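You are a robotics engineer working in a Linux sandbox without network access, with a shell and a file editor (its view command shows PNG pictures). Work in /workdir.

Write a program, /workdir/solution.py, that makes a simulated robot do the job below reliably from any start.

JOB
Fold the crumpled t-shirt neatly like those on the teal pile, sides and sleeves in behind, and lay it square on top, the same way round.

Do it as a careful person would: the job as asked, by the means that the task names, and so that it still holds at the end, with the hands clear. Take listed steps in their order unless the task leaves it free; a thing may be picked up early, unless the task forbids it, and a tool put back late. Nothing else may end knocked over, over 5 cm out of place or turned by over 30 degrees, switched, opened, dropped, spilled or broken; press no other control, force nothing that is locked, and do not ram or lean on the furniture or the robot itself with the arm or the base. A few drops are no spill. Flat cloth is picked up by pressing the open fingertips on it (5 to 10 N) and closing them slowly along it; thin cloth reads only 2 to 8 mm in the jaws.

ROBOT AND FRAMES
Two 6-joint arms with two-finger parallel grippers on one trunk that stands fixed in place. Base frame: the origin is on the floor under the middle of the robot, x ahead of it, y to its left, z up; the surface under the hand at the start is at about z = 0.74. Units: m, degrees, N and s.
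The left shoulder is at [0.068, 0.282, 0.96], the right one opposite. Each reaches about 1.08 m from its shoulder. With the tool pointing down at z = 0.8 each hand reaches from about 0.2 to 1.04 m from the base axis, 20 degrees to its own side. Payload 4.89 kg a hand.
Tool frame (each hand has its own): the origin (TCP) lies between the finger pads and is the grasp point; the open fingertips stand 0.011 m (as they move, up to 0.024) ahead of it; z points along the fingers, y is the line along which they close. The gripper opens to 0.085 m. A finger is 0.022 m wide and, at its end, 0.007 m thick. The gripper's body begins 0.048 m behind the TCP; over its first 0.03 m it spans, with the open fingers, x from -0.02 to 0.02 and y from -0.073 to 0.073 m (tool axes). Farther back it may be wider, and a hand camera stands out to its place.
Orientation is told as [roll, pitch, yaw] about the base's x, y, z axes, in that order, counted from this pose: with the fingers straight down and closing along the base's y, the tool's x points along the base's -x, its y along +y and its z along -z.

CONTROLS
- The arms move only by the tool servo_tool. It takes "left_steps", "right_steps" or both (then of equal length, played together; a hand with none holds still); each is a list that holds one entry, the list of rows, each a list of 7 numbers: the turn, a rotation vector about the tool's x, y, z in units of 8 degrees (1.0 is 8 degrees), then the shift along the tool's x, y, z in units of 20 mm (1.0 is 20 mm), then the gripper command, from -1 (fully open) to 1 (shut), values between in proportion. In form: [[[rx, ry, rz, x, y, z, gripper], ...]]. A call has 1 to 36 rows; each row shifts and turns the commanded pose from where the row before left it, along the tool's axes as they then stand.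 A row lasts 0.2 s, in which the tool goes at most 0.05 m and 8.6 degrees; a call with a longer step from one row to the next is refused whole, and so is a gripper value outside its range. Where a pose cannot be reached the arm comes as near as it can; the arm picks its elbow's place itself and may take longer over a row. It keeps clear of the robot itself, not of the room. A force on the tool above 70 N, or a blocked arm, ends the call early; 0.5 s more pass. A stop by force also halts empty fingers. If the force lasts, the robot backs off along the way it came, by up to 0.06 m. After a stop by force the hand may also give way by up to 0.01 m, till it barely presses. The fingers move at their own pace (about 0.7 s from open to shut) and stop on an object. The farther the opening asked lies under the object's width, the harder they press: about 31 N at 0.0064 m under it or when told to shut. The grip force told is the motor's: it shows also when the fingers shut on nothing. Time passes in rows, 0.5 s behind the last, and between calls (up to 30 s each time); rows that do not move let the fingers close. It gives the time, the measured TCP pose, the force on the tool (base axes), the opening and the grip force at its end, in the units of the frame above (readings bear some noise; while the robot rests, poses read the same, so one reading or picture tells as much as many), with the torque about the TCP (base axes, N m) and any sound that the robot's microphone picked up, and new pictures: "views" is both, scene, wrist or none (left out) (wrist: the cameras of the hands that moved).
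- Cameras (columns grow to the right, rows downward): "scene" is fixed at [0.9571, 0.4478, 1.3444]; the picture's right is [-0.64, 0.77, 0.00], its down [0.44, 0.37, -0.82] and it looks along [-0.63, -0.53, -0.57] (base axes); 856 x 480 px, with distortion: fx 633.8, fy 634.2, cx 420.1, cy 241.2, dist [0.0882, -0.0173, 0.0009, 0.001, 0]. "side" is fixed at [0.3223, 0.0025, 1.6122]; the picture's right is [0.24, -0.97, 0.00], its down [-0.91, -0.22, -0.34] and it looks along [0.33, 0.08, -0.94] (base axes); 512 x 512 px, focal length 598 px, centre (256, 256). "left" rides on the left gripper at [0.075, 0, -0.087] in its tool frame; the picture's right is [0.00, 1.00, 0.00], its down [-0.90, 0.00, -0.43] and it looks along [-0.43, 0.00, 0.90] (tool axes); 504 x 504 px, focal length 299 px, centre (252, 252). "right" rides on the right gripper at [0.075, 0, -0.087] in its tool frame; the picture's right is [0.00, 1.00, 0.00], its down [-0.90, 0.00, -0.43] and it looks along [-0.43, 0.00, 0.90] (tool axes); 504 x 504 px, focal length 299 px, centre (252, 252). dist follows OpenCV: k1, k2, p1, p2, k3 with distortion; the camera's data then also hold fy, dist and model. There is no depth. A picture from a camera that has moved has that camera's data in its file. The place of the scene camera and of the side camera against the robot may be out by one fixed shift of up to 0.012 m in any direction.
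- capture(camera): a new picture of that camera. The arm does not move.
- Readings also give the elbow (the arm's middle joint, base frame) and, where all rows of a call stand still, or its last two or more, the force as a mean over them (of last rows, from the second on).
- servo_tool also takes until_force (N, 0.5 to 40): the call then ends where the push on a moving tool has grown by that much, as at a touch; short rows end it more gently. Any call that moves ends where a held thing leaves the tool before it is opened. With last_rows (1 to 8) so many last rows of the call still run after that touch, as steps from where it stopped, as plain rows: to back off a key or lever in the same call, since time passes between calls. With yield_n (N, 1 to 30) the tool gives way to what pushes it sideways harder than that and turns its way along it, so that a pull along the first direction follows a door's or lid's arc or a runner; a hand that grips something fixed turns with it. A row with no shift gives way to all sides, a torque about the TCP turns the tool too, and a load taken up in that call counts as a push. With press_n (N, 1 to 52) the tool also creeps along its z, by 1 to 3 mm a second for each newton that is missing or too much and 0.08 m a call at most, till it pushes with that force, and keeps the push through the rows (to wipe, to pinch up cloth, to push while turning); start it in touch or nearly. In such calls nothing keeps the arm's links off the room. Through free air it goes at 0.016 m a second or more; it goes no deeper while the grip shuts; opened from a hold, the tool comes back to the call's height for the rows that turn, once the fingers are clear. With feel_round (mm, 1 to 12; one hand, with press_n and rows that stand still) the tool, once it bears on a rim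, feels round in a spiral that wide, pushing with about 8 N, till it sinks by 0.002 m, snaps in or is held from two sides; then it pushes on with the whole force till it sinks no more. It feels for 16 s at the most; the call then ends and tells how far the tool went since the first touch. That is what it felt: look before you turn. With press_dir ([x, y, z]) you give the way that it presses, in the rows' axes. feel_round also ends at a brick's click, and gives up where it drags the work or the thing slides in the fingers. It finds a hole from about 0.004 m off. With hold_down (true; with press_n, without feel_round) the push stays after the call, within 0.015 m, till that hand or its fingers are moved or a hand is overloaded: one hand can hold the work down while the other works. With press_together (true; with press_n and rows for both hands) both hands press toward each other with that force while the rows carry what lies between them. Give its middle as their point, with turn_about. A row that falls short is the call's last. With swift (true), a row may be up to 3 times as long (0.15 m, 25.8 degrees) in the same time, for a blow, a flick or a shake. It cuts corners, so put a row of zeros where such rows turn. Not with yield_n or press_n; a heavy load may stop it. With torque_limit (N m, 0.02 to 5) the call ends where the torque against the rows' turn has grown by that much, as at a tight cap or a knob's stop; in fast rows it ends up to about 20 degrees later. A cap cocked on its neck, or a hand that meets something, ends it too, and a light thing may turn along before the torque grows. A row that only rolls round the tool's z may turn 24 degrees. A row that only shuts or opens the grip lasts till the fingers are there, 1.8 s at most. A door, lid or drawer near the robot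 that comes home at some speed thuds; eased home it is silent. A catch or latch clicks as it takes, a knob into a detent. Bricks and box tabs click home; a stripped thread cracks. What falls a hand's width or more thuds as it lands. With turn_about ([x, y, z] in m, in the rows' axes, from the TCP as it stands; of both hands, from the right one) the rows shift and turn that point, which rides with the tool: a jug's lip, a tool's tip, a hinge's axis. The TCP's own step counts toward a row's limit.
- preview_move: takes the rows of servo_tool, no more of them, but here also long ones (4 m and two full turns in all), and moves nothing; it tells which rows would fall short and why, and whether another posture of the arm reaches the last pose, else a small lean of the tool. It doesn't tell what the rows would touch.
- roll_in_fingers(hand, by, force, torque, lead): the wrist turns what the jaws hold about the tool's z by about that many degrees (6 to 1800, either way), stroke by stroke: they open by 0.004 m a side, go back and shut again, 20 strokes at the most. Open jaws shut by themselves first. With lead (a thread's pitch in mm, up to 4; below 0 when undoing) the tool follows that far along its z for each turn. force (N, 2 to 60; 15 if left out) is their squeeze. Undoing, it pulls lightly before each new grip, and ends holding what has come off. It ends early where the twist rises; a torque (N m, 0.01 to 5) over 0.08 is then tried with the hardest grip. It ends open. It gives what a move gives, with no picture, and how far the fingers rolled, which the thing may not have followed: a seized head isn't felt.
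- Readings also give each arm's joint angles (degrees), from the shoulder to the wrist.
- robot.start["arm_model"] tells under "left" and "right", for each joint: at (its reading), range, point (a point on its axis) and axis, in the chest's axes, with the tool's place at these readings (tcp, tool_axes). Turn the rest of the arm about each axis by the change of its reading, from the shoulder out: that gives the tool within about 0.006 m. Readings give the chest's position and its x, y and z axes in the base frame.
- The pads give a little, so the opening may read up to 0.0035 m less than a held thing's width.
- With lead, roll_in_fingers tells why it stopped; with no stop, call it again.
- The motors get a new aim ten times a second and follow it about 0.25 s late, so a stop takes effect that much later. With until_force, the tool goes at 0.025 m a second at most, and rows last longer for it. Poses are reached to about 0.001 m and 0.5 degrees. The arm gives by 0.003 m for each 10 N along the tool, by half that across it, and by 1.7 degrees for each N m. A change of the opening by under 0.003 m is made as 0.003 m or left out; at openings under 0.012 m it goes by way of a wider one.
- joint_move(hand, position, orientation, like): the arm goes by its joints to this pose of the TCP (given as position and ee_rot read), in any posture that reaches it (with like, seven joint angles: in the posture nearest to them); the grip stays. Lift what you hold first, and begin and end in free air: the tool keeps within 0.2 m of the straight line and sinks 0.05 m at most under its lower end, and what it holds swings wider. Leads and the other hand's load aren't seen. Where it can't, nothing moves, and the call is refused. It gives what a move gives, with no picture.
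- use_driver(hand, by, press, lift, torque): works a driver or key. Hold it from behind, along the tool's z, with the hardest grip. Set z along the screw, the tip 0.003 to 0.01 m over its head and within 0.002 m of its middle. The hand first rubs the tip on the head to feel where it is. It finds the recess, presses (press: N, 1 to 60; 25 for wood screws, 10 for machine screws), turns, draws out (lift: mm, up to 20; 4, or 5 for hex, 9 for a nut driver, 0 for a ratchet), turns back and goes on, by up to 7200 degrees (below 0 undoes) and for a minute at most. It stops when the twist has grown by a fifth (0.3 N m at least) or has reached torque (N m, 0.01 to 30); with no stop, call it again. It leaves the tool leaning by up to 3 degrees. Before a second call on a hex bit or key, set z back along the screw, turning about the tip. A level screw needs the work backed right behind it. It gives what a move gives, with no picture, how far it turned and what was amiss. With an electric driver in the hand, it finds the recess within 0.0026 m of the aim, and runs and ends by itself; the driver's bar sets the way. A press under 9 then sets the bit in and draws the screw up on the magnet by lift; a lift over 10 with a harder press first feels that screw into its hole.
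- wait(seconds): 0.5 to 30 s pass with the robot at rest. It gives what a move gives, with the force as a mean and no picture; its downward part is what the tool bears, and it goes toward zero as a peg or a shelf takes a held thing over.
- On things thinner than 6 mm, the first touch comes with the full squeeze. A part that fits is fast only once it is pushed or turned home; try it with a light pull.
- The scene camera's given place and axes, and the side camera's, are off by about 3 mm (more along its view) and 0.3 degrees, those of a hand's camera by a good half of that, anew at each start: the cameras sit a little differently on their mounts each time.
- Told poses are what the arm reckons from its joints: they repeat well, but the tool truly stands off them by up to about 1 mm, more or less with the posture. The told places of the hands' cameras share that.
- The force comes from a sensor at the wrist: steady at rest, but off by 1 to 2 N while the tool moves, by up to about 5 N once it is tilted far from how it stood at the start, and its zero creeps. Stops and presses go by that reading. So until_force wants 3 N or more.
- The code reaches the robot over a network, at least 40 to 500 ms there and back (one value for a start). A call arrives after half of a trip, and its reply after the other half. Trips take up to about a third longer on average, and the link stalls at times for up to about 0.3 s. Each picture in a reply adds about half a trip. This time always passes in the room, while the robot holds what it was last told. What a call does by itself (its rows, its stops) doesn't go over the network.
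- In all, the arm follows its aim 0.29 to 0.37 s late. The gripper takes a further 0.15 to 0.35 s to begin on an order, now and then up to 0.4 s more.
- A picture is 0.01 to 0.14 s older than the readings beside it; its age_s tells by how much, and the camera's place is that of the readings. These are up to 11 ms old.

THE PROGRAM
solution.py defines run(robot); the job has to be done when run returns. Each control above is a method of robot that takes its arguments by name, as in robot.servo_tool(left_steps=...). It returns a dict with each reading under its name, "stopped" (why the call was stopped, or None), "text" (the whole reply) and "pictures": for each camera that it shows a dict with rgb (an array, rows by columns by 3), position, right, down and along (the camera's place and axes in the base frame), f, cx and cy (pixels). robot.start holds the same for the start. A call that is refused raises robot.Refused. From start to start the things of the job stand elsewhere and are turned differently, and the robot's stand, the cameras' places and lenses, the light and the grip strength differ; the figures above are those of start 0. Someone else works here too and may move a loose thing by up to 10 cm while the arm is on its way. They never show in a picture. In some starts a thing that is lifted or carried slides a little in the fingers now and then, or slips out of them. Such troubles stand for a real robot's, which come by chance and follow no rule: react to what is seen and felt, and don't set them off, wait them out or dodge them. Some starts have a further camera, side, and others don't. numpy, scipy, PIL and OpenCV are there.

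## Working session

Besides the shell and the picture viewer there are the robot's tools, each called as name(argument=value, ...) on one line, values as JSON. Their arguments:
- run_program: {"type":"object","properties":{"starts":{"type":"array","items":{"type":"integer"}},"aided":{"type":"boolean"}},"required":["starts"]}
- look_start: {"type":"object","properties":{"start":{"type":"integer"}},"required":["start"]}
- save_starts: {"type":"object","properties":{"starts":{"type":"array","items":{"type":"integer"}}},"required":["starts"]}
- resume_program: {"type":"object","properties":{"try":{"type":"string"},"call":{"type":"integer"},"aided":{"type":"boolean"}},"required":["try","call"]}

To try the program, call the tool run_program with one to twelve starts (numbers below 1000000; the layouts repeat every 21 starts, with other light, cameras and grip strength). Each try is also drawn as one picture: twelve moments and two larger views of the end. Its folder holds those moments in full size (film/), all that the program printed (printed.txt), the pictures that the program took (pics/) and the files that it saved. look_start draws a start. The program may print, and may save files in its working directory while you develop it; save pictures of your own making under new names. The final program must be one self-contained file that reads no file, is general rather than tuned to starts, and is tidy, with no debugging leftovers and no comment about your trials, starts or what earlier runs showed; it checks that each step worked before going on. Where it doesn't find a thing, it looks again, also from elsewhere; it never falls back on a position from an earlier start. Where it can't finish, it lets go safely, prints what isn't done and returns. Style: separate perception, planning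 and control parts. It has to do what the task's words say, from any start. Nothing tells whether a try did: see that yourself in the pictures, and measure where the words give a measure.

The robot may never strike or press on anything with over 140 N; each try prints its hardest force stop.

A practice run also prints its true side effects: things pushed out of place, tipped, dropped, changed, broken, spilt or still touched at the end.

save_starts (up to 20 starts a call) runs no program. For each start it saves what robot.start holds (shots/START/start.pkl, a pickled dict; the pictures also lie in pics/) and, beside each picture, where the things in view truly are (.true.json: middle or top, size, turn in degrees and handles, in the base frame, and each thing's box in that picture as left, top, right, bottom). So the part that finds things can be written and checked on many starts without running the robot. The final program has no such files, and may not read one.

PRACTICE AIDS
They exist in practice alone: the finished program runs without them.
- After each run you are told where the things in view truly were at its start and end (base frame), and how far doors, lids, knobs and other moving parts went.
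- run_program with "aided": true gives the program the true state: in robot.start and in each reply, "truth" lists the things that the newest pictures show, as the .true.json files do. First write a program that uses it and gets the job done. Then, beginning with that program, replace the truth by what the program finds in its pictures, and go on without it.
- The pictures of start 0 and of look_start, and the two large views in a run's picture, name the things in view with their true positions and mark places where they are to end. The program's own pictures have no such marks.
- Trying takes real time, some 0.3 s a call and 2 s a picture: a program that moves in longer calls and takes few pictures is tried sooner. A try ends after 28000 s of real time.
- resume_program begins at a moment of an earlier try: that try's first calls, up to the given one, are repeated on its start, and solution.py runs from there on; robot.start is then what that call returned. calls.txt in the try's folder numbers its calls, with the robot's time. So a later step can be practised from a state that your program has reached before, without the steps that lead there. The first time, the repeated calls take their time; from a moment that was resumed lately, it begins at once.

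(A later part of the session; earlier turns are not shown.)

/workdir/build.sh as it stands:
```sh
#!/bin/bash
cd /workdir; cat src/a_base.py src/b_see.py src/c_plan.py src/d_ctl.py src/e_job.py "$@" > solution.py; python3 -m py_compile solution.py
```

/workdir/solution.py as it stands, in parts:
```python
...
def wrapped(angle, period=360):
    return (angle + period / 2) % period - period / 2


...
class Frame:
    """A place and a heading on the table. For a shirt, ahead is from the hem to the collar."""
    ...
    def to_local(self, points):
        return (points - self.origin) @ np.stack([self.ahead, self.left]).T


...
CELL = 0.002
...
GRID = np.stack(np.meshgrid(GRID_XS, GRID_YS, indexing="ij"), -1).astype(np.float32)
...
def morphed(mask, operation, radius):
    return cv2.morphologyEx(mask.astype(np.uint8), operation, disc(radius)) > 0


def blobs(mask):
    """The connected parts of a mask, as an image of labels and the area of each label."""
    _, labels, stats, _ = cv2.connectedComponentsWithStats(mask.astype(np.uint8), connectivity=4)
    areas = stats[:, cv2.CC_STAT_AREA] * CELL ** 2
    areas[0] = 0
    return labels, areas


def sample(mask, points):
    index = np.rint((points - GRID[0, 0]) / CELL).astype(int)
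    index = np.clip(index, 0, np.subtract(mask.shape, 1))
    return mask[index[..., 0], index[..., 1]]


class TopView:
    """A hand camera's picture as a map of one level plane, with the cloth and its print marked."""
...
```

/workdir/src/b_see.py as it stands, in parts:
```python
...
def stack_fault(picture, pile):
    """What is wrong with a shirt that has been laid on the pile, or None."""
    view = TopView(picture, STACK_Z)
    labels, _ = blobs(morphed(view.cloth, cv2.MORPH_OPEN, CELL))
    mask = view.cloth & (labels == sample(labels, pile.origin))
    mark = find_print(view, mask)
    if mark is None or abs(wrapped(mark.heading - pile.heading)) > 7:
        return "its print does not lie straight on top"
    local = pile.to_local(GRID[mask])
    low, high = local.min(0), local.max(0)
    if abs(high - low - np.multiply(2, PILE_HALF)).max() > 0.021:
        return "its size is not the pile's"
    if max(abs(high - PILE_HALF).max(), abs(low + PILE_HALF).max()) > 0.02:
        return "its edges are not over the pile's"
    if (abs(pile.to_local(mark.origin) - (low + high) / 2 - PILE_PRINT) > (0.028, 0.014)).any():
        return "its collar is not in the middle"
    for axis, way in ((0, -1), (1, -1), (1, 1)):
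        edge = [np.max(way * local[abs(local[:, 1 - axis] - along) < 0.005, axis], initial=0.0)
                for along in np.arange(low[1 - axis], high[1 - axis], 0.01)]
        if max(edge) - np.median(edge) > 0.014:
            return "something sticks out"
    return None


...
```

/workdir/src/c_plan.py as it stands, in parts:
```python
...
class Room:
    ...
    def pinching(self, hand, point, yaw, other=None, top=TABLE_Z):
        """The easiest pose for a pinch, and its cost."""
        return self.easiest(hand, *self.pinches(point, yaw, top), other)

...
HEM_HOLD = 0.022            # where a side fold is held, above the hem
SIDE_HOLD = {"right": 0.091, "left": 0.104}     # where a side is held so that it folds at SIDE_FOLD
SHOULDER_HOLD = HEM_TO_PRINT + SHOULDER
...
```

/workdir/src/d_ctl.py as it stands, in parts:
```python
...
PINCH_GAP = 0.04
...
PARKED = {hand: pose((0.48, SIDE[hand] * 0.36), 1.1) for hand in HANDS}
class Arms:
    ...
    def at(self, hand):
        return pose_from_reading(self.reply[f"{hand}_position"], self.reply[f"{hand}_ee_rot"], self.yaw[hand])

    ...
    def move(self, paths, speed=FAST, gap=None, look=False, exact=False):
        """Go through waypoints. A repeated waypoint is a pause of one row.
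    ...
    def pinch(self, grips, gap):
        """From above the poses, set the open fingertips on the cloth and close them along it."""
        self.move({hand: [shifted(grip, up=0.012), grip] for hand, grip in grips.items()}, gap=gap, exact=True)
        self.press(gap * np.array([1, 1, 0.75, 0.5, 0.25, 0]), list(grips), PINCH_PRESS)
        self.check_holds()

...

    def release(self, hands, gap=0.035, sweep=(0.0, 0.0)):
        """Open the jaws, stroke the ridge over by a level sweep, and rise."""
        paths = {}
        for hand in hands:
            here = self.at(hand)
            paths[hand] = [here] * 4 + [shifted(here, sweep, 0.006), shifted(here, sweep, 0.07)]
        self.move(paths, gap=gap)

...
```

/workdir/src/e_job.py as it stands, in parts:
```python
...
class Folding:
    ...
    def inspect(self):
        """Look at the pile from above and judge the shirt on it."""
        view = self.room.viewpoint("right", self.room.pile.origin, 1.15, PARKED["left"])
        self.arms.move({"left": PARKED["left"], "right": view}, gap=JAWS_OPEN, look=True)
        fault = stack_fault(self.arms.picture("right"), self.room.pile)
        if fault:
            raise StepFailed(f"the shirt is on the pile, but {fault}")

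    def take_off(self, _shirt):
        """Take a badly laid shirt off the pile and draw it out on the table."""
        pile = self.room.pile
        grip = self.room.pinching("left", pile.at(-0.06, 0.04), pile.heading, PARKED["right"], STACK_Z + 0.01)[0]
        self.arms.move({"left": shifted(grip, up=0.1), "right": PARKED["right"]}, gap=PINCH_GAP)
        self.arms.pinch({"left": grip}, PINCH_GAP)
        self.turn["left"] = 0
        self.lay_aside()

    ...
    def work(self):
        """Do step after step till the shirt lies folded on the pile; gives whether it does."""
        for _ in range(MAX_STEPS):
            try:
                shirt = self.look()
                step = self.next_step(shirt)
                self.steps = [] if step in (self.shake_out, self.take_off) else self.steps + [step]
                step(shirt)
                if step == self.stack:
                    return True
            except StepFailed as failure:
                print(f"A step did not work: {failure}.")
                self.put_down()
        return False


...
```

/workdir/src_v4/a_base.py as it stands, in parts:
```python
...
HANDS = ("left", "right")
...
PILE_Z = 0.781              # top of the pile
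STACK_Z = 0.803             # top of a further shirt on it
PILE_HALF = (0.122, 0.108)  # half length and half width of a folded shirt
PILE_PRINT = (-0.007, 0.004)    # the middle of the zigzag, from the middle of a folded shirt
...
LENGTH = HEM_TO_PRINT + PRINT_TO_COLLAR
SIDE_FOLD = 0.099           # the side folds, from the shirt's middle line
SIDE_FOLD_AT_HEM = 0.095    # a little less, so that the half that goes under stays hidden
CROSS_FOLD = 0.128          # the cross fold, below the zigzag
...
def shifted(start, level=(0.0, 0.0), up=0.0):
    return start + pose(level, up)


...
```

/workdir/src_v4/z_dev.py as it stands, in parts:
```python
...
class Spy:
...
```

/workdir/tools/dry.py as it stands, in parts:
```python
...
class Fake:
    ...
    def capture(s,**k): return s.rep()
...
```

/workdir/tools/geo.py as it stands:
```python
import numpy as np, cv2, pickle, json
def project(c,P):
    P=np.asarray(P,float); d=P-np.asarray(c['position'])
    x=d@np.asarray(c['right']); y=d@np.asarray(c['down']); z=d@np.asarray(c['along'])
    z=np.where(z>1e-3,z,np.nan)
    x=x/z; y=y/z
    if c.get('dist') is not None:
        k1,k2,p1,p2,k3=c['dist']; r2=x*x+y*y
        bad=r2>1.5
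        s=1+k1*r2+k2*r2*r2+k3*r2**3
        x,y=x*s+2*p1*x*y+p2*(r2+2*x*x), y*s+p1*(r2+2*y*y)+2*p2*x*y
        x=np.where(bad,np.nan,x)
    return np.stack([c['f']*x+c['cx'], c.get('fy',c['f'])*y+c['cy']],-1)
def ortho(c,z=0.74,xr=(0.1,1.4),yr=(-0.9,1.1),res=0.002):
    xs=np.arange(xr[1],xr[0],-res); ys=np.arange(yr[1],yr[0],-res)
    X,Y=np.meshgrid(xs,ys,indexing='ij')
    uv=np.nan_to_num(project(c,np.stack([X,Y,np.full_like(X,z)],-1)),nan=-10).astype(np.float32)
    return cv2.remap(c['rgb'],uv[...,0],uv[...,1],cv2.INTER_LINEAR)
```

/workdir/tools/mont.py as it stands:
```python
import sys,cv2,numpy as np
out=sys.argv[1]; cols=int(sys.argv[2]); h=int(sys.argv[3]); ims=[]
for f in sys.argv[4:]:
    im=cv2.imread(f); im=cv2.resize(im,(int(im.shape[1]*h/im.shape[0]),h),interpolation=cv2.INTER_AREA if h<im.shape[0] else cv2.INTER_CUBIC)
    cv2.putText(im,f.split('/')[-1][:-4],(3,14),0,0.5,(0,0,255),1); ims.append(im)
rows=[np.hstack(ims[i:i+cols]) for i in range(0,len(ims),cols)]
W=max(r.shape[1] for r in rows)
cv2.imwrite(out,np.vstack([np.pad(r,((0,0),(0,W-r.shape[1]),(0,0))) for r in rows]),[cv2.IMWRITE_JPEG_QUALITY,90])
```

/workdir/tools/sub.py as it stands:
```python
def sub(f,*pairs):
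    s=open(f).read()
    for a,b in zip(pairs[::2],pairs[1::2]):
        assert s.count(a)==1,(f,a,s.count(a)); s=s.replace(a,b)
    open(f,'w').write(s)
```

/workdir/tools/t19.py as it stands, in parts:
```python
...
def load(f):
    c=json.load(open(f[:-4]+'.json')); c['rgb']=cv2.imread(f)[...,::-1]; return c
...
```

View /workdir/view/a.jpg

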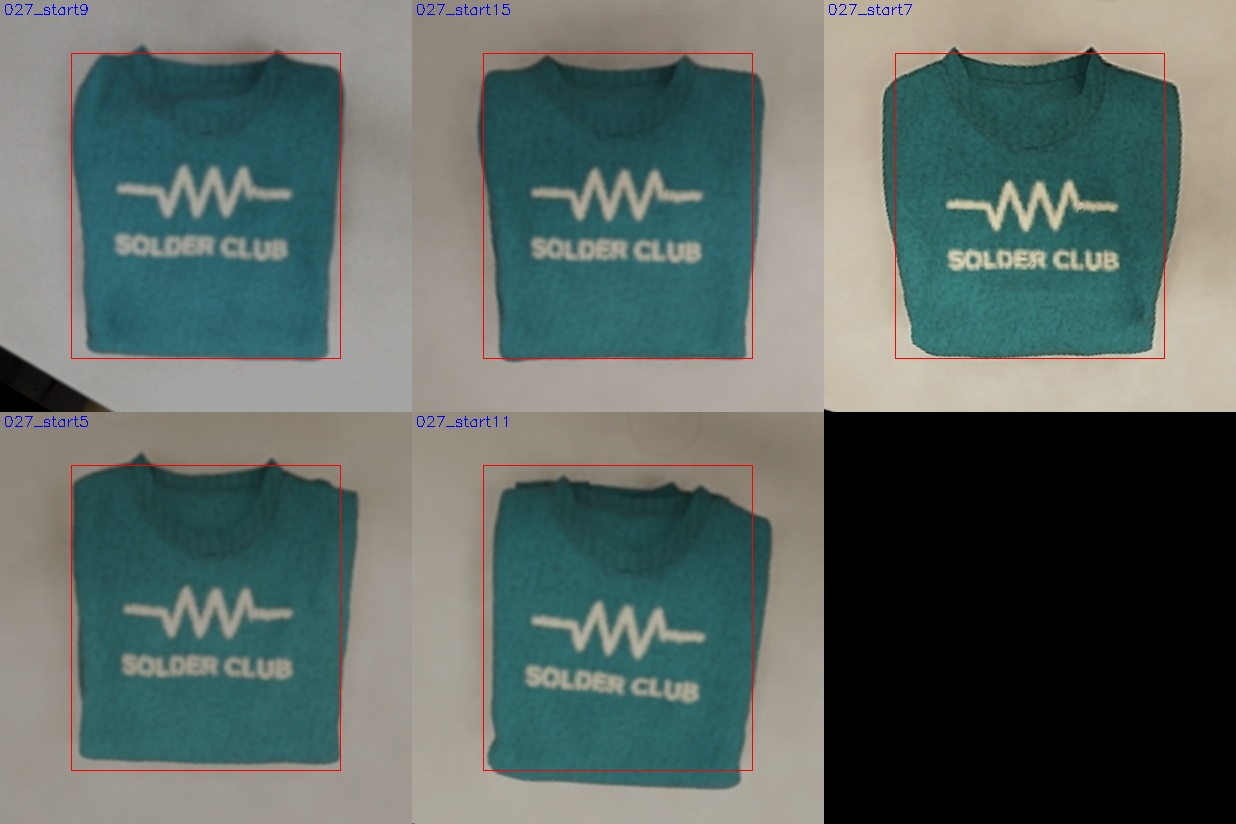

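View /workdir/runs/027_start2/film.png

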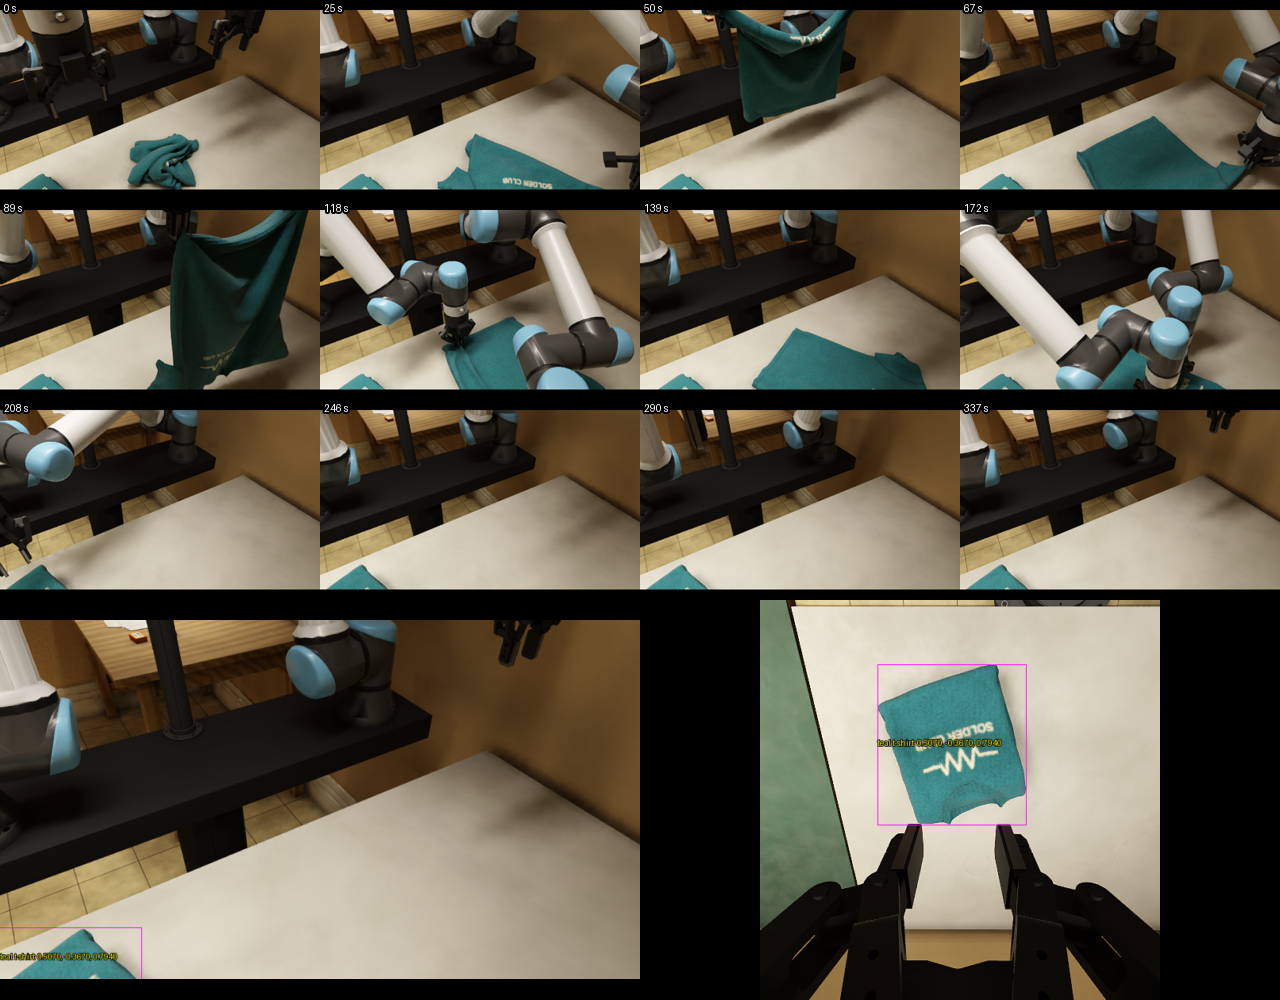

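```bash
cd /workdir && grep '^\[' runs/027_start2/printed.txt | sed -n '48,62p' | cut -c1-220; cat tools/ends.py; P=runs/027_start2/pics; python3 tools/mont.py view/a.jpg 3 420 $P/060_left.png $P/060_right.png $P/069_right.png runs/027_start11/pics/060_left.png runs/027_start11/pics/060_right.png $(ls runs/027_start11/pics/*right.png | tail -1); ls runs/027_start11/pics | tail -12
```

```text
[49] work/put_down/let_go t=192.5 real=1008 l [0.481, 0.36, 1.123] [0, 0, 0] F1 g84.8 | r [0.584, -0.363, 1.175] [0, 10, 0] F1 g84.8 
[50] work/put_down/let_go t=195.4 real=1009 l [0.481, 0.36, 1.123] [0, 0, 0] F1 g40.4 | r [0.584, -0.363, 1.175] [0, 10, 0] F1 g40.0 
[51] work/put_down/let_go t=196.4 real=1011 l [0.481, 0.36, 1.125] [0, 0, 0] F2 g40.4 | r [0.584, -0.363, 1.175] [0, 10, 0] F1 g40.0 
[52] work/put_down/let_go t=197.9 real=1013 l [0.48, 0.36, 1.125] [0, 0, 0] F2 g40.4 | r [0.48, -0.36, 1.126] [0, 0, 0] F1 g40.0 
[53] work/put_down/let_go t=198.9 real=1014 l [0.48, 0.36, 1.125] [0, 0, 0] F2 g40.4 | r [0.48, -0.36, 1.126] [0, 0, 0] F2 g40.0 
[54] work/look/look t=201.7 real=1017 l [0.6, 0.053, 1.305] [0, 0, 0] F2 g85.2 | r [0.584, -0.363, 1.174] [0, 10, 0] F1 g85.2 
[55] work/look/look t=203.5 real=1019 l [0.539, 0.054, 1.364] [0, -4, 0] F2 g85.2 | r [0.602, -0.362, 1.175] [0, 10, 0] F1 g85.2 
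[56] work/take_off t=208.3 real=1023 l [0.448, -0.343, 0.943] [0, -24, 15] F3 g40.0 | r [0.494, -0.363, 1.121] [9, 32, 2] F2 g40.4 
[57] work/take_off/pinch t=209.7 real=1025 l [0.45, -0.344, 0.844] [0, -24, 15] F3 g40.0 | r [0.494, -0.363, 1.121] [9, 32, 2] F2 g40.4 
[58] work/take_off/pinch/press t=212.8 real=1028 l [0.45, -0.344, 0.83] [0, -24, 15] F4 g0.0 | r [0.494, -0.363, 1.121] [9, 32, 2] F2 g40.4 
[59] work/put_down/let_go t=214.5 real=1032 l [0.45, -0.344, 0.83] [0, -24, 15] F4 g40.0 | r [0.494, -0.363, 1.121] [9, 32, 2] F2 g40.4 
[60] work/put_down/let_go t=216.8 real=1035 l [0.45, -0.343, 0.923] [0, -24, 15] F3 g40.0 | r [0.494, -0.363, 1.121] [9, 32, 2] F2 g40.4 
[61] work/put_down/let_go t=221.0 real=1038 l [0.479, 0.36, 1.124] [0, 0, 0] F2 g40.0 | r [0.494, -0.363, 1.121] [9, 32, 2] F1 g40.4 
[62] work/put_down/let_go t=222.8 real=1040 l [0.479, 0.36, 1.124] [0, 0, 0] F1 g40.0 | r [0.48, -0.36, 1.124] [0, 0, 0] F1 g40.4 
[63] work/put_down/let_go t=223.9 real=1040 l [0.48, 0.36, 1.125] [0, 0, 0] F1 g40.0 | r [0.48, -0.36, 1.124] [0, 0, 0] F1 g40.4 
import sys,glob,re; sys.path.insert(0,'tools')
from geo import *
ims=[]
for d in sys.argv[1:]:
    T=open(f'runs/{d}/printed.txt').read(); m=re.findall(r'INSPECT \w+ pile \(\[(.*?)\], (.*?)\)',T)
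    if not m: continue
    p=np.array(eval(m[-1][0])); h=float(m[-1][1]); f=sorted(glob.glob(f'runs/{d}/pics/*_right.png'))[-1]
    c=json.load(open(f[:-4]+'.json')); c['rgb']=cv2.imread(f); H=0.23; res=0.0008
    o=ortho(c,0.8,(p[0]-H,p[0]+H),(p[1]-H,p[1]+H),res); n=o.shape[0]
    o=cv2.warpAffine(o,cv2.getRotationMatrix2D((n/2,n/2),-h,1),(n,n)); k=int(0.165/res); o=o[n//2-k:n//2+k,n//2-k:n//2+k].copy()
    g=np.clip(o*(100/np.median(o[k-60:k+60,k-60:k+60,1])),0,255).astype(np.uint8)
    for a,b,col in((.122,.1075,(0,0,255)),):
        cv2.rectangle(g,(int(k-b/res),int(k-a/res)),(int(k+b/res),int(k+a/res)),col,1)
    cv2.putText(g,d,(3,14),0,0.5,(255,0,0),1); ims.append(g)
cols=3 if len(ims)>4 else len(ims) if len(ims)<4 else 2
while len(ims)%cols: ims.append(ims[0]*0)
cv2.imwrite('view/a.jpg',np.vstack([np.hstack(ims[i:i+cols]) for i in range(0,len(ims),cols)]))
060_left.json
060_left.png
060_right.json
060_right.png
064_left.json
064_left.png
064_right.json
064_right.png
069_left.json
069_left.png
069_right.json
069_right.png
```

```bash
cd /workdir && sed -i "s/f=sorted(glob.glob(f'runs\/{d}\/pics\/\*_right.png'))\[-1\]/f=pic(d,T)/" tools/ends.py && python3 - <<'E'
s=open('/workdir/tools/ends.py').read()
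s=s.replace("ims=[]\n","""ims=[]
def pic(d,T):
    F=sorted(glob.glob(f'runs/{d}/pics/*_right.png'))
    t=re.findall(r'inspect t=(\\S+).*?\\| r \\[(.*?)\\]',T)
    if 'Not done' not in T or not t: return F[-1]
    P=np.array(eval(t[-1][1]))
    return next(f for f in F if 1.2<json.load(open(f[:-4]+'.json'))['position'][2]<1.3 and int(f[-13:-10])>60)
""",1)
open('/workdir/tools/ends.py','w').write(s)
E
python3 tools/ends.py 027_start2 027_start11; cp view/a.jpg view/b.jpg; P=runs/027_start2/pics; python3 tools/mont.py view/a.jpg 4 380 $P/064_left.png $P/064_right.png runs/027_start11/pics/064_left.png runs/027_start11/pics/064_right.png; python3 - <<'E'
import cv2,numpy as np
a=cv2.imread('/workdir/view/a.jpg'); b=cv2.imread('/workdir/view/b.jpg'); b=np.pad(b,((0,0),(0,a.shape[1]-b.shape[1]),(0,0))); cv2.imwrite('/workdir/view/a.jpg',np.vstack([a,b]))
E
```

```text
(no output)
```

View /workdir/view/a.jpg

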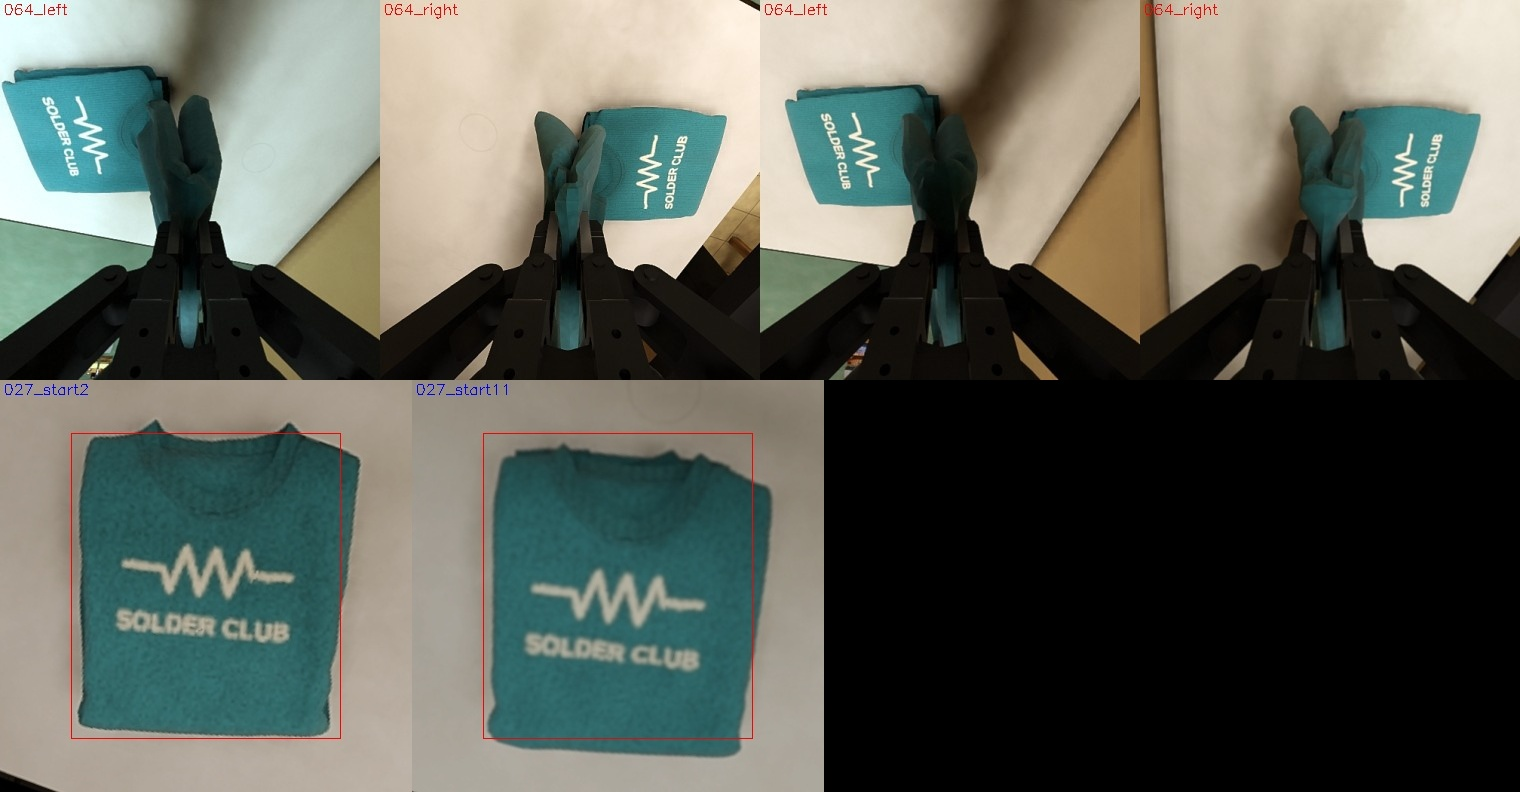

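```bash
cd /workdir && cat > tools/t20.py <<'E'
import sys,json,glob,re
exec(open('solution.py').read())
def load(f):
    c=json.load(open(f[:-4]+'.json')); c['rgb']=cv2.imread(f)[...,::-1]; return c
def meas(c,pile,z):
    v=TopView(c,z); lab,_=blobs(morphed(v.cloth,cv2.MORPH_OPEN,CELL)); m=v.cloth&(lab==sample(lab,pile.origin)); L=pile.to_local(GRID[m]).astype(np.float32)
    (cx,cy),(w,h),a=cv2.minAreaRect(L); hull=cv2.contourArea(cv2.convexHull(L)); p=np.percentile(L,[2,98],axis=0)
    return 'rect %.3f %.3f ang %5.1f fill %.3f hull %.3f | pct %s %s'%(max(w,h),min(w,h),wrapped(a,90),len(L)*CELL**2/((w+CELL/2)*(h+CELL/2)),hull/(w*h),p[0].round(3),p[1].round(3))
for d in sys.argv[1:]:
    T=open(f'runs/{d}/printed.txt').read(); m=re.findall(r'INSPECT \w+ pile \(\[(.*?)\], (.*?)\)',T)
    if not m: continue
    pile=Frame(eval(m[-1][0]),float(m[-1][1])); F=sorted(glob.glob(f'runs/{d}/pics/*_right.png'))
    print(d,meas(load(F[-1] if 'Not done' not in T else f'runs/{d}/pics/069_right.png'),pile,0.797))
    if len(F)>4 and '-p' in sys.argv: print('   pile',meas(load(F[2]),pile,0.775))
E
sed -i 's/^for d in sys.argv\[1:\]:/for d in [a for a in sys.argv[1:] if a!="-p"]:/' tools/t20.py; python3 tools/t20.py -p $(cd runs; ls -d 026_* 027_*)
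```

```text
026_start13 rect 0.239 0.227 ang  -0.0 fill 0.871 hull 0.910 | pct [-0.11  -0.104] [0.111 0.098]
   pile rect 0.229 0.204 ang   0.2 fill 0.919 hull 0.936 | pct [-0.11  -0.095] [0.103 0.094]
026_start20 rect 0.244 0.225 ang  -0.8 fill 0.887 hull 0.916 | pct [-0.112 -0.105] [0.111 0.1  ]
   pile rect 0.228 0.206 ang  -2.1 fill 0.919 hull 0.931 | pct [-0.109 -0.094] [0.104 0.095]
026_start6 rect 0.234 0.233 ang   0.3 fill 0.866 hull 0.896 | pct [-0.114 -0.106] [0.098 0.106]
   pile rect 0.229 0.204 ang   0.9 fill 0.920 hull 0.938 | pct [-0.11  -0.096] [0.101 0.095]
026_start8 rect 0.235 0.214 ang  -0.9 fill 0.879 hull 0.925 | pct [-0.117 -0.096] [0.097 0.1  ]
   pile rect 0.229 0.203 ang   0.9 fill 0.916 hull 0.932 | pct [-0.109 -0.096] [0.101 0.093]
027_start11 rect 0.239 0.219 ang  -2.8 fill 0.922 hull 0.939 | pct [-0.126 -0.108] [0.099 0.095]
   pile rect 0.228 0.205 ang  -1.0 fill 0.923 hull 0.937 | pct [-0.111 -0.093] [0.102 0.096]
027_start15 rect 0.239 0.226 ang   0.9 fill 0.891 hull 0.924 | pct [-0.115 -0.105] [0.105 0.099]
   pile rect 0.228 0.205 ang  -2.0 fill 0.918 hull 0.931 | pct [-0.109 -0.096] [0.104 0.093]
027_start2 rect 0.246 0.220 ang  -1.6 fill 0.889 hull 0.927 | pct [-0.111 -0.106] [0.114 0.095]
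   pile rect 0.229 0.206 ang  -1.6 fill 0.921 hull 0.935 | pct [-0.109 -0.095] [0.105 0.095]
027_start5 rect 0.241 0.224 ang  -1.8 fill 0.900 hull 0.936 | pct [-0.109 -0.107] [0.112 0.098]
   pile rect 0.226 0.204 ang  -1.5 fill 0.919 hull 0.933 | pct [-0.106 -0.095] [0.105 0.093]
027_start7 rect 0.244 0.235 ang  -0.2 fill 0.875 hull 0.901 | pct [-0.112 -0.108] [0.11  0.107]
   pile rect 0.230 0.203 ang   1.0 fill 0.921 hull 0.937 | pct [-0.109 -0.096] [0.104 0.094]
027_start9 rect 0.243 0.213 ang  -3.0 fill 0.904 hull 0.937 | pct [-0.114 -0.098] [0.111 0.096]
   pile rect 0.228 0.205 ang  -1.9 fill 0.918 hull 0.933 | pct [-0.108 -0.095] [0.105 0.094]
```

```bash
cd /workdir && ls shots | head -30 | tr '\n' ' '; f=$(ls shots/2/*.true.json shots/2/pics/*.true.json 2>/dev/null | head -1); echo $f; python3 -c "
import json,glob
for s in (0,2,5,9,13):
  for f in glob.glob(f'shots/{s}/**/*side*.true.json',recursive=True)+glob.glob(f'shots/{s}/**/*right*.true.json',recursive=True):
    for t in json.load(open(f)) if isinstance(json.load(open(f)),list) else json.load(open(f)).get('things',[]):
        if 'folded' in t['name']: print(s,t)
    break
"
```

```text
0 1 10 11 12 13 14 15 16 17 18 19 2 3 4 5 6 7 8 9 shots/2/pics/000_left.true.json
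0 {'name': 'folded teal t-shirt', 'centre': [0.587, -0.219, 0.771], 'size': [0.215, 0.244, 0.021], 'yaw': -82.0, 'tilt': 0, 'foot_top_z': [0.761, 0.781], 'box': [374, 240, 512, 403]}
0 {'name': 'folded teal t-shirt', 'centre': [0.599, -0.207, 0.75], 'size': [0.215, 0.244, 0.021], 'yaw': -84.0, 'tilt': 0, 'foot_top_z': [0.738, 0.762], 'box': [370, 239, 395, 384]}
2 {'name': 'folded teal t-shirt', 'centre': [0.505, -0.364, 0.771], 'size': [0.215, 0.244, 0.021], 'yaw': -70.0, 'tilt': 0, 'foot_top_z': [0.761, 0.781], 'box': [424, 173, 512, 336]}
2 {'name': 'folded teal t-shirt', 'centre': [0.514, -0.353, 0.75], 'size': [0.215, 0.244, 0.021], 'yaw': -72.0, 'tilt': 0, 'foot_top_z': [0.738, 0.762], 'box': [417, 179, 507, 338]}
5 {'name': 'folded teal t-shirt', 'centre': [0.637, -0.415, 0.771], 'size': [0.215, 0.244, 0.021], 'yaw': -98.0, 'tilt': 0, 'foot_top_z': [0.761, 0.781], 'box': [399, 245, 512, 405]}
5 {'name': 'folded teal t-shirt', 'centre': [0.646, -0.419, 0.75], 'size': [0.215, 0.244, 0.021], 'yaw': -100.0, 'tilt': 0, 'foot_top_z': [0.738, 0.762], 'box': [391, 245, 503, 405]}
9 {'name': 'folded teal t-shirt', 'centre': [0.488, -0.232, 0.771], 'size': [0.215, 0.244, 0.021], 'yaw': -59.0, 'tilt': 0, 'foot_top_z': [0.761, 0.781], 'box': [419, 341, 512, 512]}
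9 {'name': 'folded teal t-shirt', 'centre': [0.493, -0.224, 0.75], 'size': [0.215, 0.244, 0.021], 'yaw': -62.0, 'tilt': 0, 'foot_top_z': [0.738, 0.762], 'box': [413, 339, 512, 512]}
13 {'name': 'folded teal t-shirt', 'centre': [0.653, 0.011, 0.771], 'size': [0.215, 0.244, 0.021], 'yaw': -104.0, 'tilt': 0, 'foot_top_z': [0.761, 0.781], 'box': [56, 301, 177, 433]}
13 {'name': 'folded teal t-shirt', 'centre': [0.663, 0.009, 0.75], 'size': [0.215, 0.244, 0.021], 'yaw': -107.0, 'tilt': 0, 'foot_top_z': [0.738, 0.762], 'box': [62, 316, 184, 440]}
```

```bash
cd /workdir && cat > tools/t21.py <<'E'
import sys,glob,re; sys.path.insert(0,'tools')
from geo import *
ims=[]
for d,p,h in (('027_start5',(.637,-.415),-8),('027_start9',(.488,-.232),31),('027_start7',(.72,-.367),17)):
    f=sorted(glob.glob(f'runs/{d}/pics/*_right.png'))[2]
    c=json.load(open(f[:-4]+'.json')); c['rgb']=cv2.imread(f); H=0.23; res=0.0007
    o=ortho(c,0.775,(p[0]-H,p[0]+H),(p[1]-H,p[1]+H),res); n=o.shape[0]
    o=cv2.warpAffine(o,cv2.getRotationMatrix2D((n/2,n/2),-h,1),(n,n)); k=int(0.165/res); o=o[n//2-k:n//2+k,n//2-k:n//2+k].copy()
    g=np.clip(o*(100/np.median(o[k-60:k+60,k-60:k+60,1])),0,255).astype(np.uint8)
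    cv2.rectangle(g,(int(k-.1075/res),int(k-.122/res)),(int(k+.1075/res),int(k+.122/res)),(0,0,255),1); ims.append(g)
cv2.imwrite('view/a.jpg',np.hstack(ims))
E
python3 tools/t21.py
```

```text
(no output)
```

View /workdir/view/a.jpg

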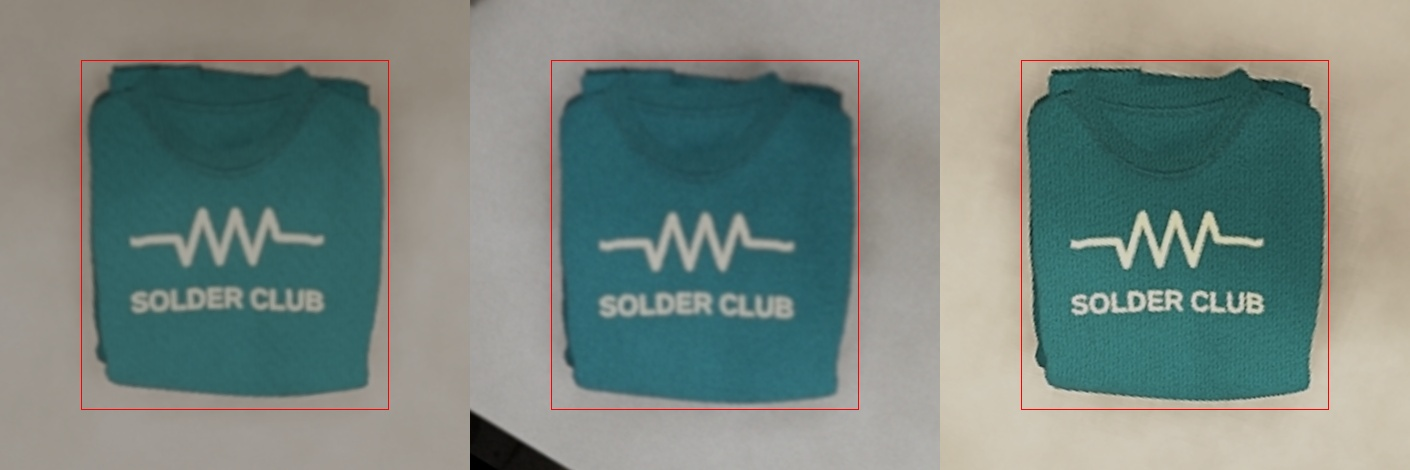

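```bash
cd /workdir && for d in $(cd runs; ls -d 026_* 027_*); do echo $d $(grep OUTLINE runs/$d/printed.txt | tail -1 | sed 's/min [0-9.]* out [0-9.]* tucked//g; s/OUTLINE//') ; grep WIDTHS runs/$d/printed.txt; grep "stack/grasp/pinch/press" runs/$d/printed.txt | grep -o "g[0-9.]* " | tr '\n' ' '; echo; done
```

```text
026_start13 collar 0.112 length 0.363 spread True | left print 0.099 hem 0.095 True | right print 0.087 hem 0.085 True
WIDTHS [(0.091, -0.095, 0.186), (0.093, -0.099, 0.193), (0.098, -0.106, 0.203), (0.104, -0.112, 0.216), (0.107, -0.116, 0.223)]
g7.6  g8.0  
026_start17 collar 0.107 length 0.366 spread True | left print 0.105 hem 0.107 True | right print 0.110 hem 0.104 True

026_start2 collar 0.112 length 0.367 spread True | left print 0.101 hem 0.096 True | right print 0.094 hem 0.096 True
g7.6  g8.4  
026_start20 collar 0.114 length 0.367 spread True | left print 0.100 hem 0.096 True | right print 0.097 hem 0.099 True
WIDTHS [(0.098, -0.094, 0.191), (0.101, -0.103, 0.203), (0.103, -0.109, 0.213), (0.106, -0.113, 0.22), (0.108, -0.111, 0.219)]
g7.2  g7.2  
026_start6 collar 0.112 length 0.339 spread True | left print 0.097 hem 0.102 True | right print 0.104 hem 0.072 True
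WIDTHS [(0.097, -0.094, 0.191), (0.1, -0.103, 0.203), (0.108, -0.11, 0.219), (0.114, -0.114, 0.228), (0.114, -0.11, 0.225)]
g8.4  g7.6  
026_start8 collar 0.111 length 0.325 spread True | left print 0.102 hem 0.095 True | right print 0.087 hem 0.086 True
WIDTHS [(0.093, -0.093, 0.186), (0.098, -0.096, 0.193), (0.102, -0.1, 0.202), (0.106, -0.102, 0.208), (0.107, -0.101, 0.209)]
g8.7  g7.6  
027_start11 collar 0.106 length 0.366 spread True | left print 0.096 hem 0.100 True | right print 0.099 hem 0.091 True
WIDTHS [(0.1, -0.098, 0.199), (0.098, -0.105, 0.204), (0.098, -0.113, 0.211), (0.098, -0.118, 0.216), (0.094, -0.107, 0.201)]
g8.4  g8.0  
027_start15 collar 0.105 length 0.367 spread True | left print 0.095 hem 0.092 True | right print 0.096 hem 0.100 True
WIDTHS [(0.093, -0.098, 0.191), (0.096, -0.104, 0.2), (0.101, -0.109, 0.21), (0.109, -0.111, 0.22), (0.107, -0.113, 0.221)]
g8.1  g8.1  
027_start2 collar 0.113 length 0.366 spread True | left print 0.099 hem 0.100 True | right print 0.092 hem 0.098 True
WIDTHS [(0.101, -0.095, 0.195), (0.096, -0.101, 0.197), (0.099, -0.106, 0.205), (0.1, -0.113, 0.213), (0.097, -0.118, 0.215)]
g6.8  g7.6  
027_start5 collar 0.112 length 0.366 spread True | left print 0.101 hem 0.102 True | right print 0.098 hem 0.100 True
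WIDTHS [(0.098, -0.102, 0.201), (0.099, -0.105, 0.204), (0.1, -0.111, 0.21), (0.103, -0.115, 0.218), (0.103, -0.118, 0.221)]
g7.6  g7.6  
027_start7 collar 0.107 length 0.368 spread True | left print 0.097 hem 0.113 True | right print 0.095 hem 0.084 True
WIDTHS [(0.093, -0.096, 0.19), (0.103, -0.103, 0.206), (0.112, -0.114, 0.226), (0.115, -0.117, 0.232), (0.114, -0.115, 0.23)]
g7.2  g6.8  
027_start9 collar 0.111 length 0.366 spread True | left print 0.099 hem 0.087 True | right print 0.091 hem 0.102 True
WIDTHS [(0.092, -0.093, 0.186), (0.096, -0.094, 0.19), (0.099, -0.1, 0.199), (0.105, -0.106, 0.211), (0.102, -0.106, 0.208)]
g8.0  g7.3  
```

```bash
cd /workdir && cat tools/r0.py tools/xs.py tools/x1.py; sed -n '38,48p' runs/027_start11/calls.txt; sed -n '46,50p' runs/027_start2/calls.txt; grep -E "ROOM|SHIRT|stack" runs/027_start11/printed.txt | tail -9 | cut -c1-200
```

```text
_look=Folding.look
def look(self):
    s=_look(self); return tell(self,s) if s.found else s
Folding.look=look
# experiment: stack step only, from a resumed look
ROOMS={13:(0.430,1.196,0.880,(0.658,0.006),-14.5),2:(0.376,1.042,0.626,(0.51,-0.363),20.),4:(0.53,1.296,0.93,(0.818,0.044),26.5),8:(0.58,1.342,0.78,(0.864,-0.069),-7.5),
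       17:(0.53,1.294,0.932,(0.697,0.048),-4.),6:(0.484,1.248,0.96,(0.8,0.082),17.5)}
def resumed(robot):
    spy=Spy(robot); job=Folding(spy); pile=find_pile(robot.start['pictures']['right'])
    k=min(ROOMS,key=lambda k:distance(ROOMS[k][3],pile.origin)); r=job.room; r.near,r.far,r.left=ROOMS[k][:3]; r.pile=pile
    shirt=tell(job,Shirt(robot.start['pictures']['left'],pile)); job.focus=shirt.middle
    return k,spy,job,shirt
def inspect(job):
    pile=job.room.pile
    view=job.room.viewpoint("right",pile.origin,1.15,PARKED["left"])
    job.arms.move({"left":PARKED["left"],"right":view},gap=JAWS_OPEN,look=True)
    job.arms.robot.capture(camera='scene')
    v=TopView(job.arms.picture('right'),STACK_Z); reg=distance(GRID,pile.origin)<0.3; m=find_print(v,reg); L=pile.to_local(GRID[v.cloth&reg])
    W=[L[abs(L[:,0]-a)<0.004,1] for a in (-0.1,-0.05,0,0.05,0.085)]
    print('INSPECT',lies_square(job.arms.picture('right'),pile),'pile',fs(pile),'print',None if m is None else ((pile.to_local(m.origin)-PILE_PRINT).round(3).tolist(),round(m.heading-pile.heading,1)),'extent',L.min(0).round(3),L.max(0).round(3))
    print('WIDTHS',[(round(float(w.max()),3),round(float(w.min()),3),round(float(np.ptp(w)),3)) for w in W if len(w)])
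STACK_HALF=0.06
def run(robot):
    k,spy,job,shirt=resumed(robot); self=job
    d=plan_drawing(job.room,shirt.outline.cross_fold()); print('DRAW',d)
    if d>0:
        job.draw_nearer(shirt); shirt=job.look()
    GAP,LEAN,WIDE=0.08,40,0.003
    fold=shirt.outline.cross_fold(); print('DRAW',plan_drawing(job.room,fold),fs(fold))
    grips=self.grasp(shirt,cross_fold_holds(fold),gap=GAP)
    def over(frame,ahead,z,lean=0,wide=WIDE,roll=0):
        return {hand:carried(grips[hand],fold,frame.moved(ahead),PILE_Z+z,lean)+pose(SIDE[hand]*wide*frame.left,0,0,-SIDE[hand]*roll*frame.left) for hand in HANDS}
    show=Frame((0.6,0.15),40)
    self.follow([over(fold,0.005,-0.01),over(fold,0.16,0.15),over(fold,0.17,0.24)]+[over(show,0,0.33)]*5,STEADY); spy.capture(camera='scene')
    pile=self.room.pile
    self.follow([over(pile,0.13,0.26)]*4,STEADY)
    self.follow([over(pile,*s) for s in [(0.13,0.24,0),(0.126,0.205,0.2*LEAN),(-0.06,0.04,0.9*LEAN),(-0.09,0.02,LEAN)]],SLOW); spy.capture(camera='scene')
    self.arms.release(HANDS,0.022,-0.03*pile.ahead)
    inspect(job); print('.'*1500)
38 156.1 s servo_tool
39 158.8 s servo_tool
40 162.3 s servo_tool
41 167.3 s servo_tool
42 168.9 s servo_tool
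43 174.3 s servo_tool
44 180.7 s servo_tool
45 181.5 s preview_move
46 185.7 s servo_tool
47 188.3 s servo_tool
48 192.5 s servo_tool
46 183.5 s servo_tool
47 186.4 s servo_tool
48 190.9 s servo_tool
49 192.5 s servo_tool
50 195.4 s servo_tool
SHIRT area 0.09 whole True mark ([0.762, 0.126], 33.0) hem None corners [[0.5, -0.15], [0.408, 0.012]] pile ([0.516, -0.324], 15.0)
STEP stack 
[41] work/stack/grasp t=167.3 real=1019 l [0.624, 0.104, 0.868] [0, 0, -58] F0 g79.9 | r [0.688, 0.002, 0.868] [0, 0, 122] F1 g80.4 
[42] work/stack/grasp/pinch t=168.9 real=1022 l [0.624, 0.104, 0.768] [0, 0, -58] F1 g79.9 | r [0.688, 0.003, 0.768] [0, 0, 122] F1 g80.4 
[43] work/stack/grasp/pinch/press t=174.3 real=1057 l [0.625, 0.104, 0.768] [0, 0, -58] F7 g8.4 | r [0.688, 0.003, 0.769] [0, 0, 122] F6 g8.0 
[44] work/stack t=180.7 real=1100 l [0.623, -0.228, 1.058] [2, -5, -75] F2 g8.0 | r [0.66, -0.351, 1.059] [0, 0, 105] F2 g8.0 
[46] work/stack t=185.7 real=1131 l [0.408, -0.287, 0.826] [10, 0, -75] F3 g8.0 | r [0.441, -0.409, 0.826] [-10, 0, 105] F3 g8.0 
[47] work/stack/release t=188.3 real=1146 l [0.38, -0.295, 0.895] [10, 0, -75] F0 g22.0 | r [0.409, -0.417, 0.896] [-16, 1, 105] F1 g22.0 
[48] work/stack/inspect t=192.5 real=1150 l [0.479, 0.359, 1.127] [0, 0, 0] F0 g85.3 | r [0.59, -0.322, 1.174] [0, 10, 0] F1 g84.8 
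```

```bash
cd /workdir && python3 - <<'E'
import sys; sys.path.insert(0,'tools')
from sub import sub
sub('src/a_base.py','SIDE_FOLD = 0.099 ','SIDE_FOLD = 0.094 ',
'SIDE_FOLD_AT_HEM = 0.095    # a little less, so that the half that goes under stays hidden','SIDE_FOLD_AT_HEM = 0.095',
'STACK_Z = 0.803             # top of a further shirt on it','STACK_Z = 0.797             # the edges of a further shirt on it',
'PILE_HALF = (0.122, 0.108)','PILE_HALF = (0.119, 0.105)')
sub('src/c_plan.py','{"right": 0.091, "left": 0.104}','{"right": 0.087, "left": 0.098}')
sub('src/b_see.py',
'.max() > 0.021:','.max() > 0.019:',
'''abs(low + PILE_HALF).max()) > 0.02:''','''abs(low + PILE_HALF).max()) > 0.019:''',
'''        edge = [np.max(way * local[abs(local[:, 1 - axis] - along) < 0.005, axis], initial=0.0)
                for along in np.arange(low[1 - axis], high[1 - axis], 0.01)]
        if max(edge) - np.median(edge) > 0.014:
            return "something sticks out"
''','''        alongs = np.arange(low[1 - axis], high[1 - axis], 0.01)
        edge = np.array([np.max(way * local[abs(local[:, 1 - axis] - along) < 0.005, axis], initial=0.0)
                         for along in alongs])
        straight = np.polyfit(alongs[3:-3], edge[3:-3], 1)
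        if np.max(edge - np.polyval(straight, alongs)) > 0.012:
            return "something sticks out"
        if abs(straight[0]) > 0.17:
            return "it is not square"
''')
sub('src/d_ctl.py',
'''    def release(self, hands, gap=0.035, sweep=(0.0, 0.0)):
        """Open the jaws, stroke the ridge over by a level sweep, and rise."""''','''    def release(self, hands, gap=0.035, sweep=(0.0, 0.0), lift=0.006):
        """Open the jaws, stroke the ridge over by a sweep that lifts a little, and rise."""''',
'shifted(here, sweep, 0.006)','shifted(here, sweep, lift)')
sub('src/e_job.py',
'''        grip = self.room.pinching("left", pile.at(-0.06, 0.04), pile.heading, PARKED["right"], STACK_Z + 0.01)[0]
        self.arms.move({"left": shifted(grip, up=0.1), "right": PARKED["right"]}, gap=PINCH_GAP)
        self.arms.pinch({"left": grip}, PINCH_GAP)
''','''        aside = shifted(PARKED["right"], (0, min(0.0, pile.origin[1] + 0.15)))
        grip = self.room.pinching("left", pile.at(0.06, 0.06), pile.heading, aside, STACK_Z - 0.004)[0]
        self.arms.move({"left": shifted(grip, up=0.1), "right": aside}, gap=PINCH_GAP)
        self.arms.pinch({"left": grip}, 1.5 * PINCH_GAP)
''',
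'''self.steps = [] if step in (self.shake_out, self.take_off) else self.steps + [step]''','''self.steps = [] if step == self.shake_out else self.steps + [step]''')
E
cat > tools/xs.py <<'E'
# experiment helpers for resumed runs
ROOMS={11:(0.25,0.95,0.626,(0.516,-0.324),15.),2:(0.374,1.042,0.626,(0.51,-0.363),20.)}
def resumed(robot,k):
    spy=Spy(robot); job=Folding(spy); r=job.room; r.near,r.far,r.left=ROOMS[k][:3]; r.pile=Frame(*ROOMS[k][3:])
    return spy,job
E
cat > tools/x1.py <<'E'
def run(robot):
    spy,job=resumed(robot,11); spy.capture(camera='side')
    job.arms.release(HANDS,0.022,-0.03*job.room.pile.ahead,0.018)
    with suppress(StepFailed): job.inspect()
    print('.'*1500)
E
grep ROOM runs/027_start11/printed.txt | head -1; ./build.sh src/z_dev.py tools/r1.py tools/xs.py tools/x1.py; cat tools/t16.py
```

```text
ROOM 0.374 0.942 0.626
exec(open('solution.py').read())
import json,glob,re,sys
def pic(f):
    c=json.load(open(f+'.json')); c={k:(np.array(v) if isinstance(v,list) else v) for k,v in c.items()}; c['rgb']=cv2.imread(f+'.png')[...,::-1]; return c
for d in sys.argv[1:]:
    T=open(f'runs/{d}/printed.txt').read(); m=re.findall(r'INSPECT \w+ pile \(\[(.*?)\], (.*?)\)',T)
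    if m: print(d,_sf(pic(sorted(glob.glob(f'runs/{d}/pics/*_right.png'))[-1][:-4]),Frame(eval(m[-1][0]),float(m[-1][1]))))
```

```bash
cd /workdir && sed -i 's/11:(0.25,0.95/11:(0.374,0.942/' tools/xs.py && ./build.sh src/z_dev.py tools/r1.py tools/xs.py tools/x1.py && mkdir -p /tmp/x/027_start2b && python3 tools/t16.py $(cd runs; ls -d 026_* 027_*)
```

```text
026_start13 None
026_start20 None
026_start6 its size is not the pile's
026_start8 None
027_start11 None
027_start15 None
027_start2 None
027_start5 None
027_start7 its size is not the pile's
027_start9 None
```

resume_program(try="027_start11", call=46)

```text
start 11: the program ran to its end; ended at 193 s after 3 calls; force stops 0; side effects: none; picture: runs/028_start11/film.png
truly, at the start (base frame, m): teal t-shirt middle [0.415, 0.069, 0.766], its own corners (two of the hem, then the upper outer ends) [[0.363, 0.038, 0.746], [0.383, 0.088, 0.742], [0.429, 0.037, 0.741], [0.393, 0.213, 0.747]], the middle of its top edge [0.449, 0.112, 0.742], 20% lying open; folded teal t-shirt middle [0.517, -0.323, 0.771], turned -74.0 degrees; folded teal t-shirt middle [0.527, -0.31, 0.75], turned -77.0 degrees
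truly, at the end (base frame, m): teal t-shirt middle [0.504, -0.331, 0.796], its own corners (two of the hem, then the upper outer ends) [[0.591, -0.275, 0.801], [0.62, -0.37, 0.8], [0.534, -0.33, 0.8], [0.539, -0.31, 0.789]], the middle of its top edge [0.621, -0.304, 0.783], 28% lying open; folded teal t-shirt middle [0.517, -0.323, 0.771], turned -74.0 degrees; folded teal t-shirt middle [0.527, -0.31, 0.75], turned -77.0 degrees
[2] release t=188.5 real=17 l [0.379, -0.295, 0.896] [10, 0, -75] F0 g22.0 | r [0.409, -0.418, 0.896] [-16, 2, 105] F1 g22.0 
[3] inspect t=192.8 real=21 l [0.48, 0.36, 1.126] [0, 0, 0] F0 g85.3 | r [0.591, -0.323, 1.173] [0, 10, 0] F1 g84.8 
INSPECT True pile ([0.516, -0.324], 15.0) print ([0.003, -0.005], np.float64(-5.5)) extent [-0.13  -0.119] [0.114 0.102] None
WIDTHS [(0.1, -0.098, 0.199), (0.1, -0.106, 0.206), (0.099, -0.113, 0.212), (0.1, -0.118, 0.217), (0.096, -0.115, 0.212)]
..............................................................................................................................................................................................................................................................................................................................................................................................................................................................................................................................................................................................................................................................................................................................................................................................................................................................................................................................................................................................................................................................................................................................................................................................................................................................................................................................................................................................................................................................................................................................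..............................
```

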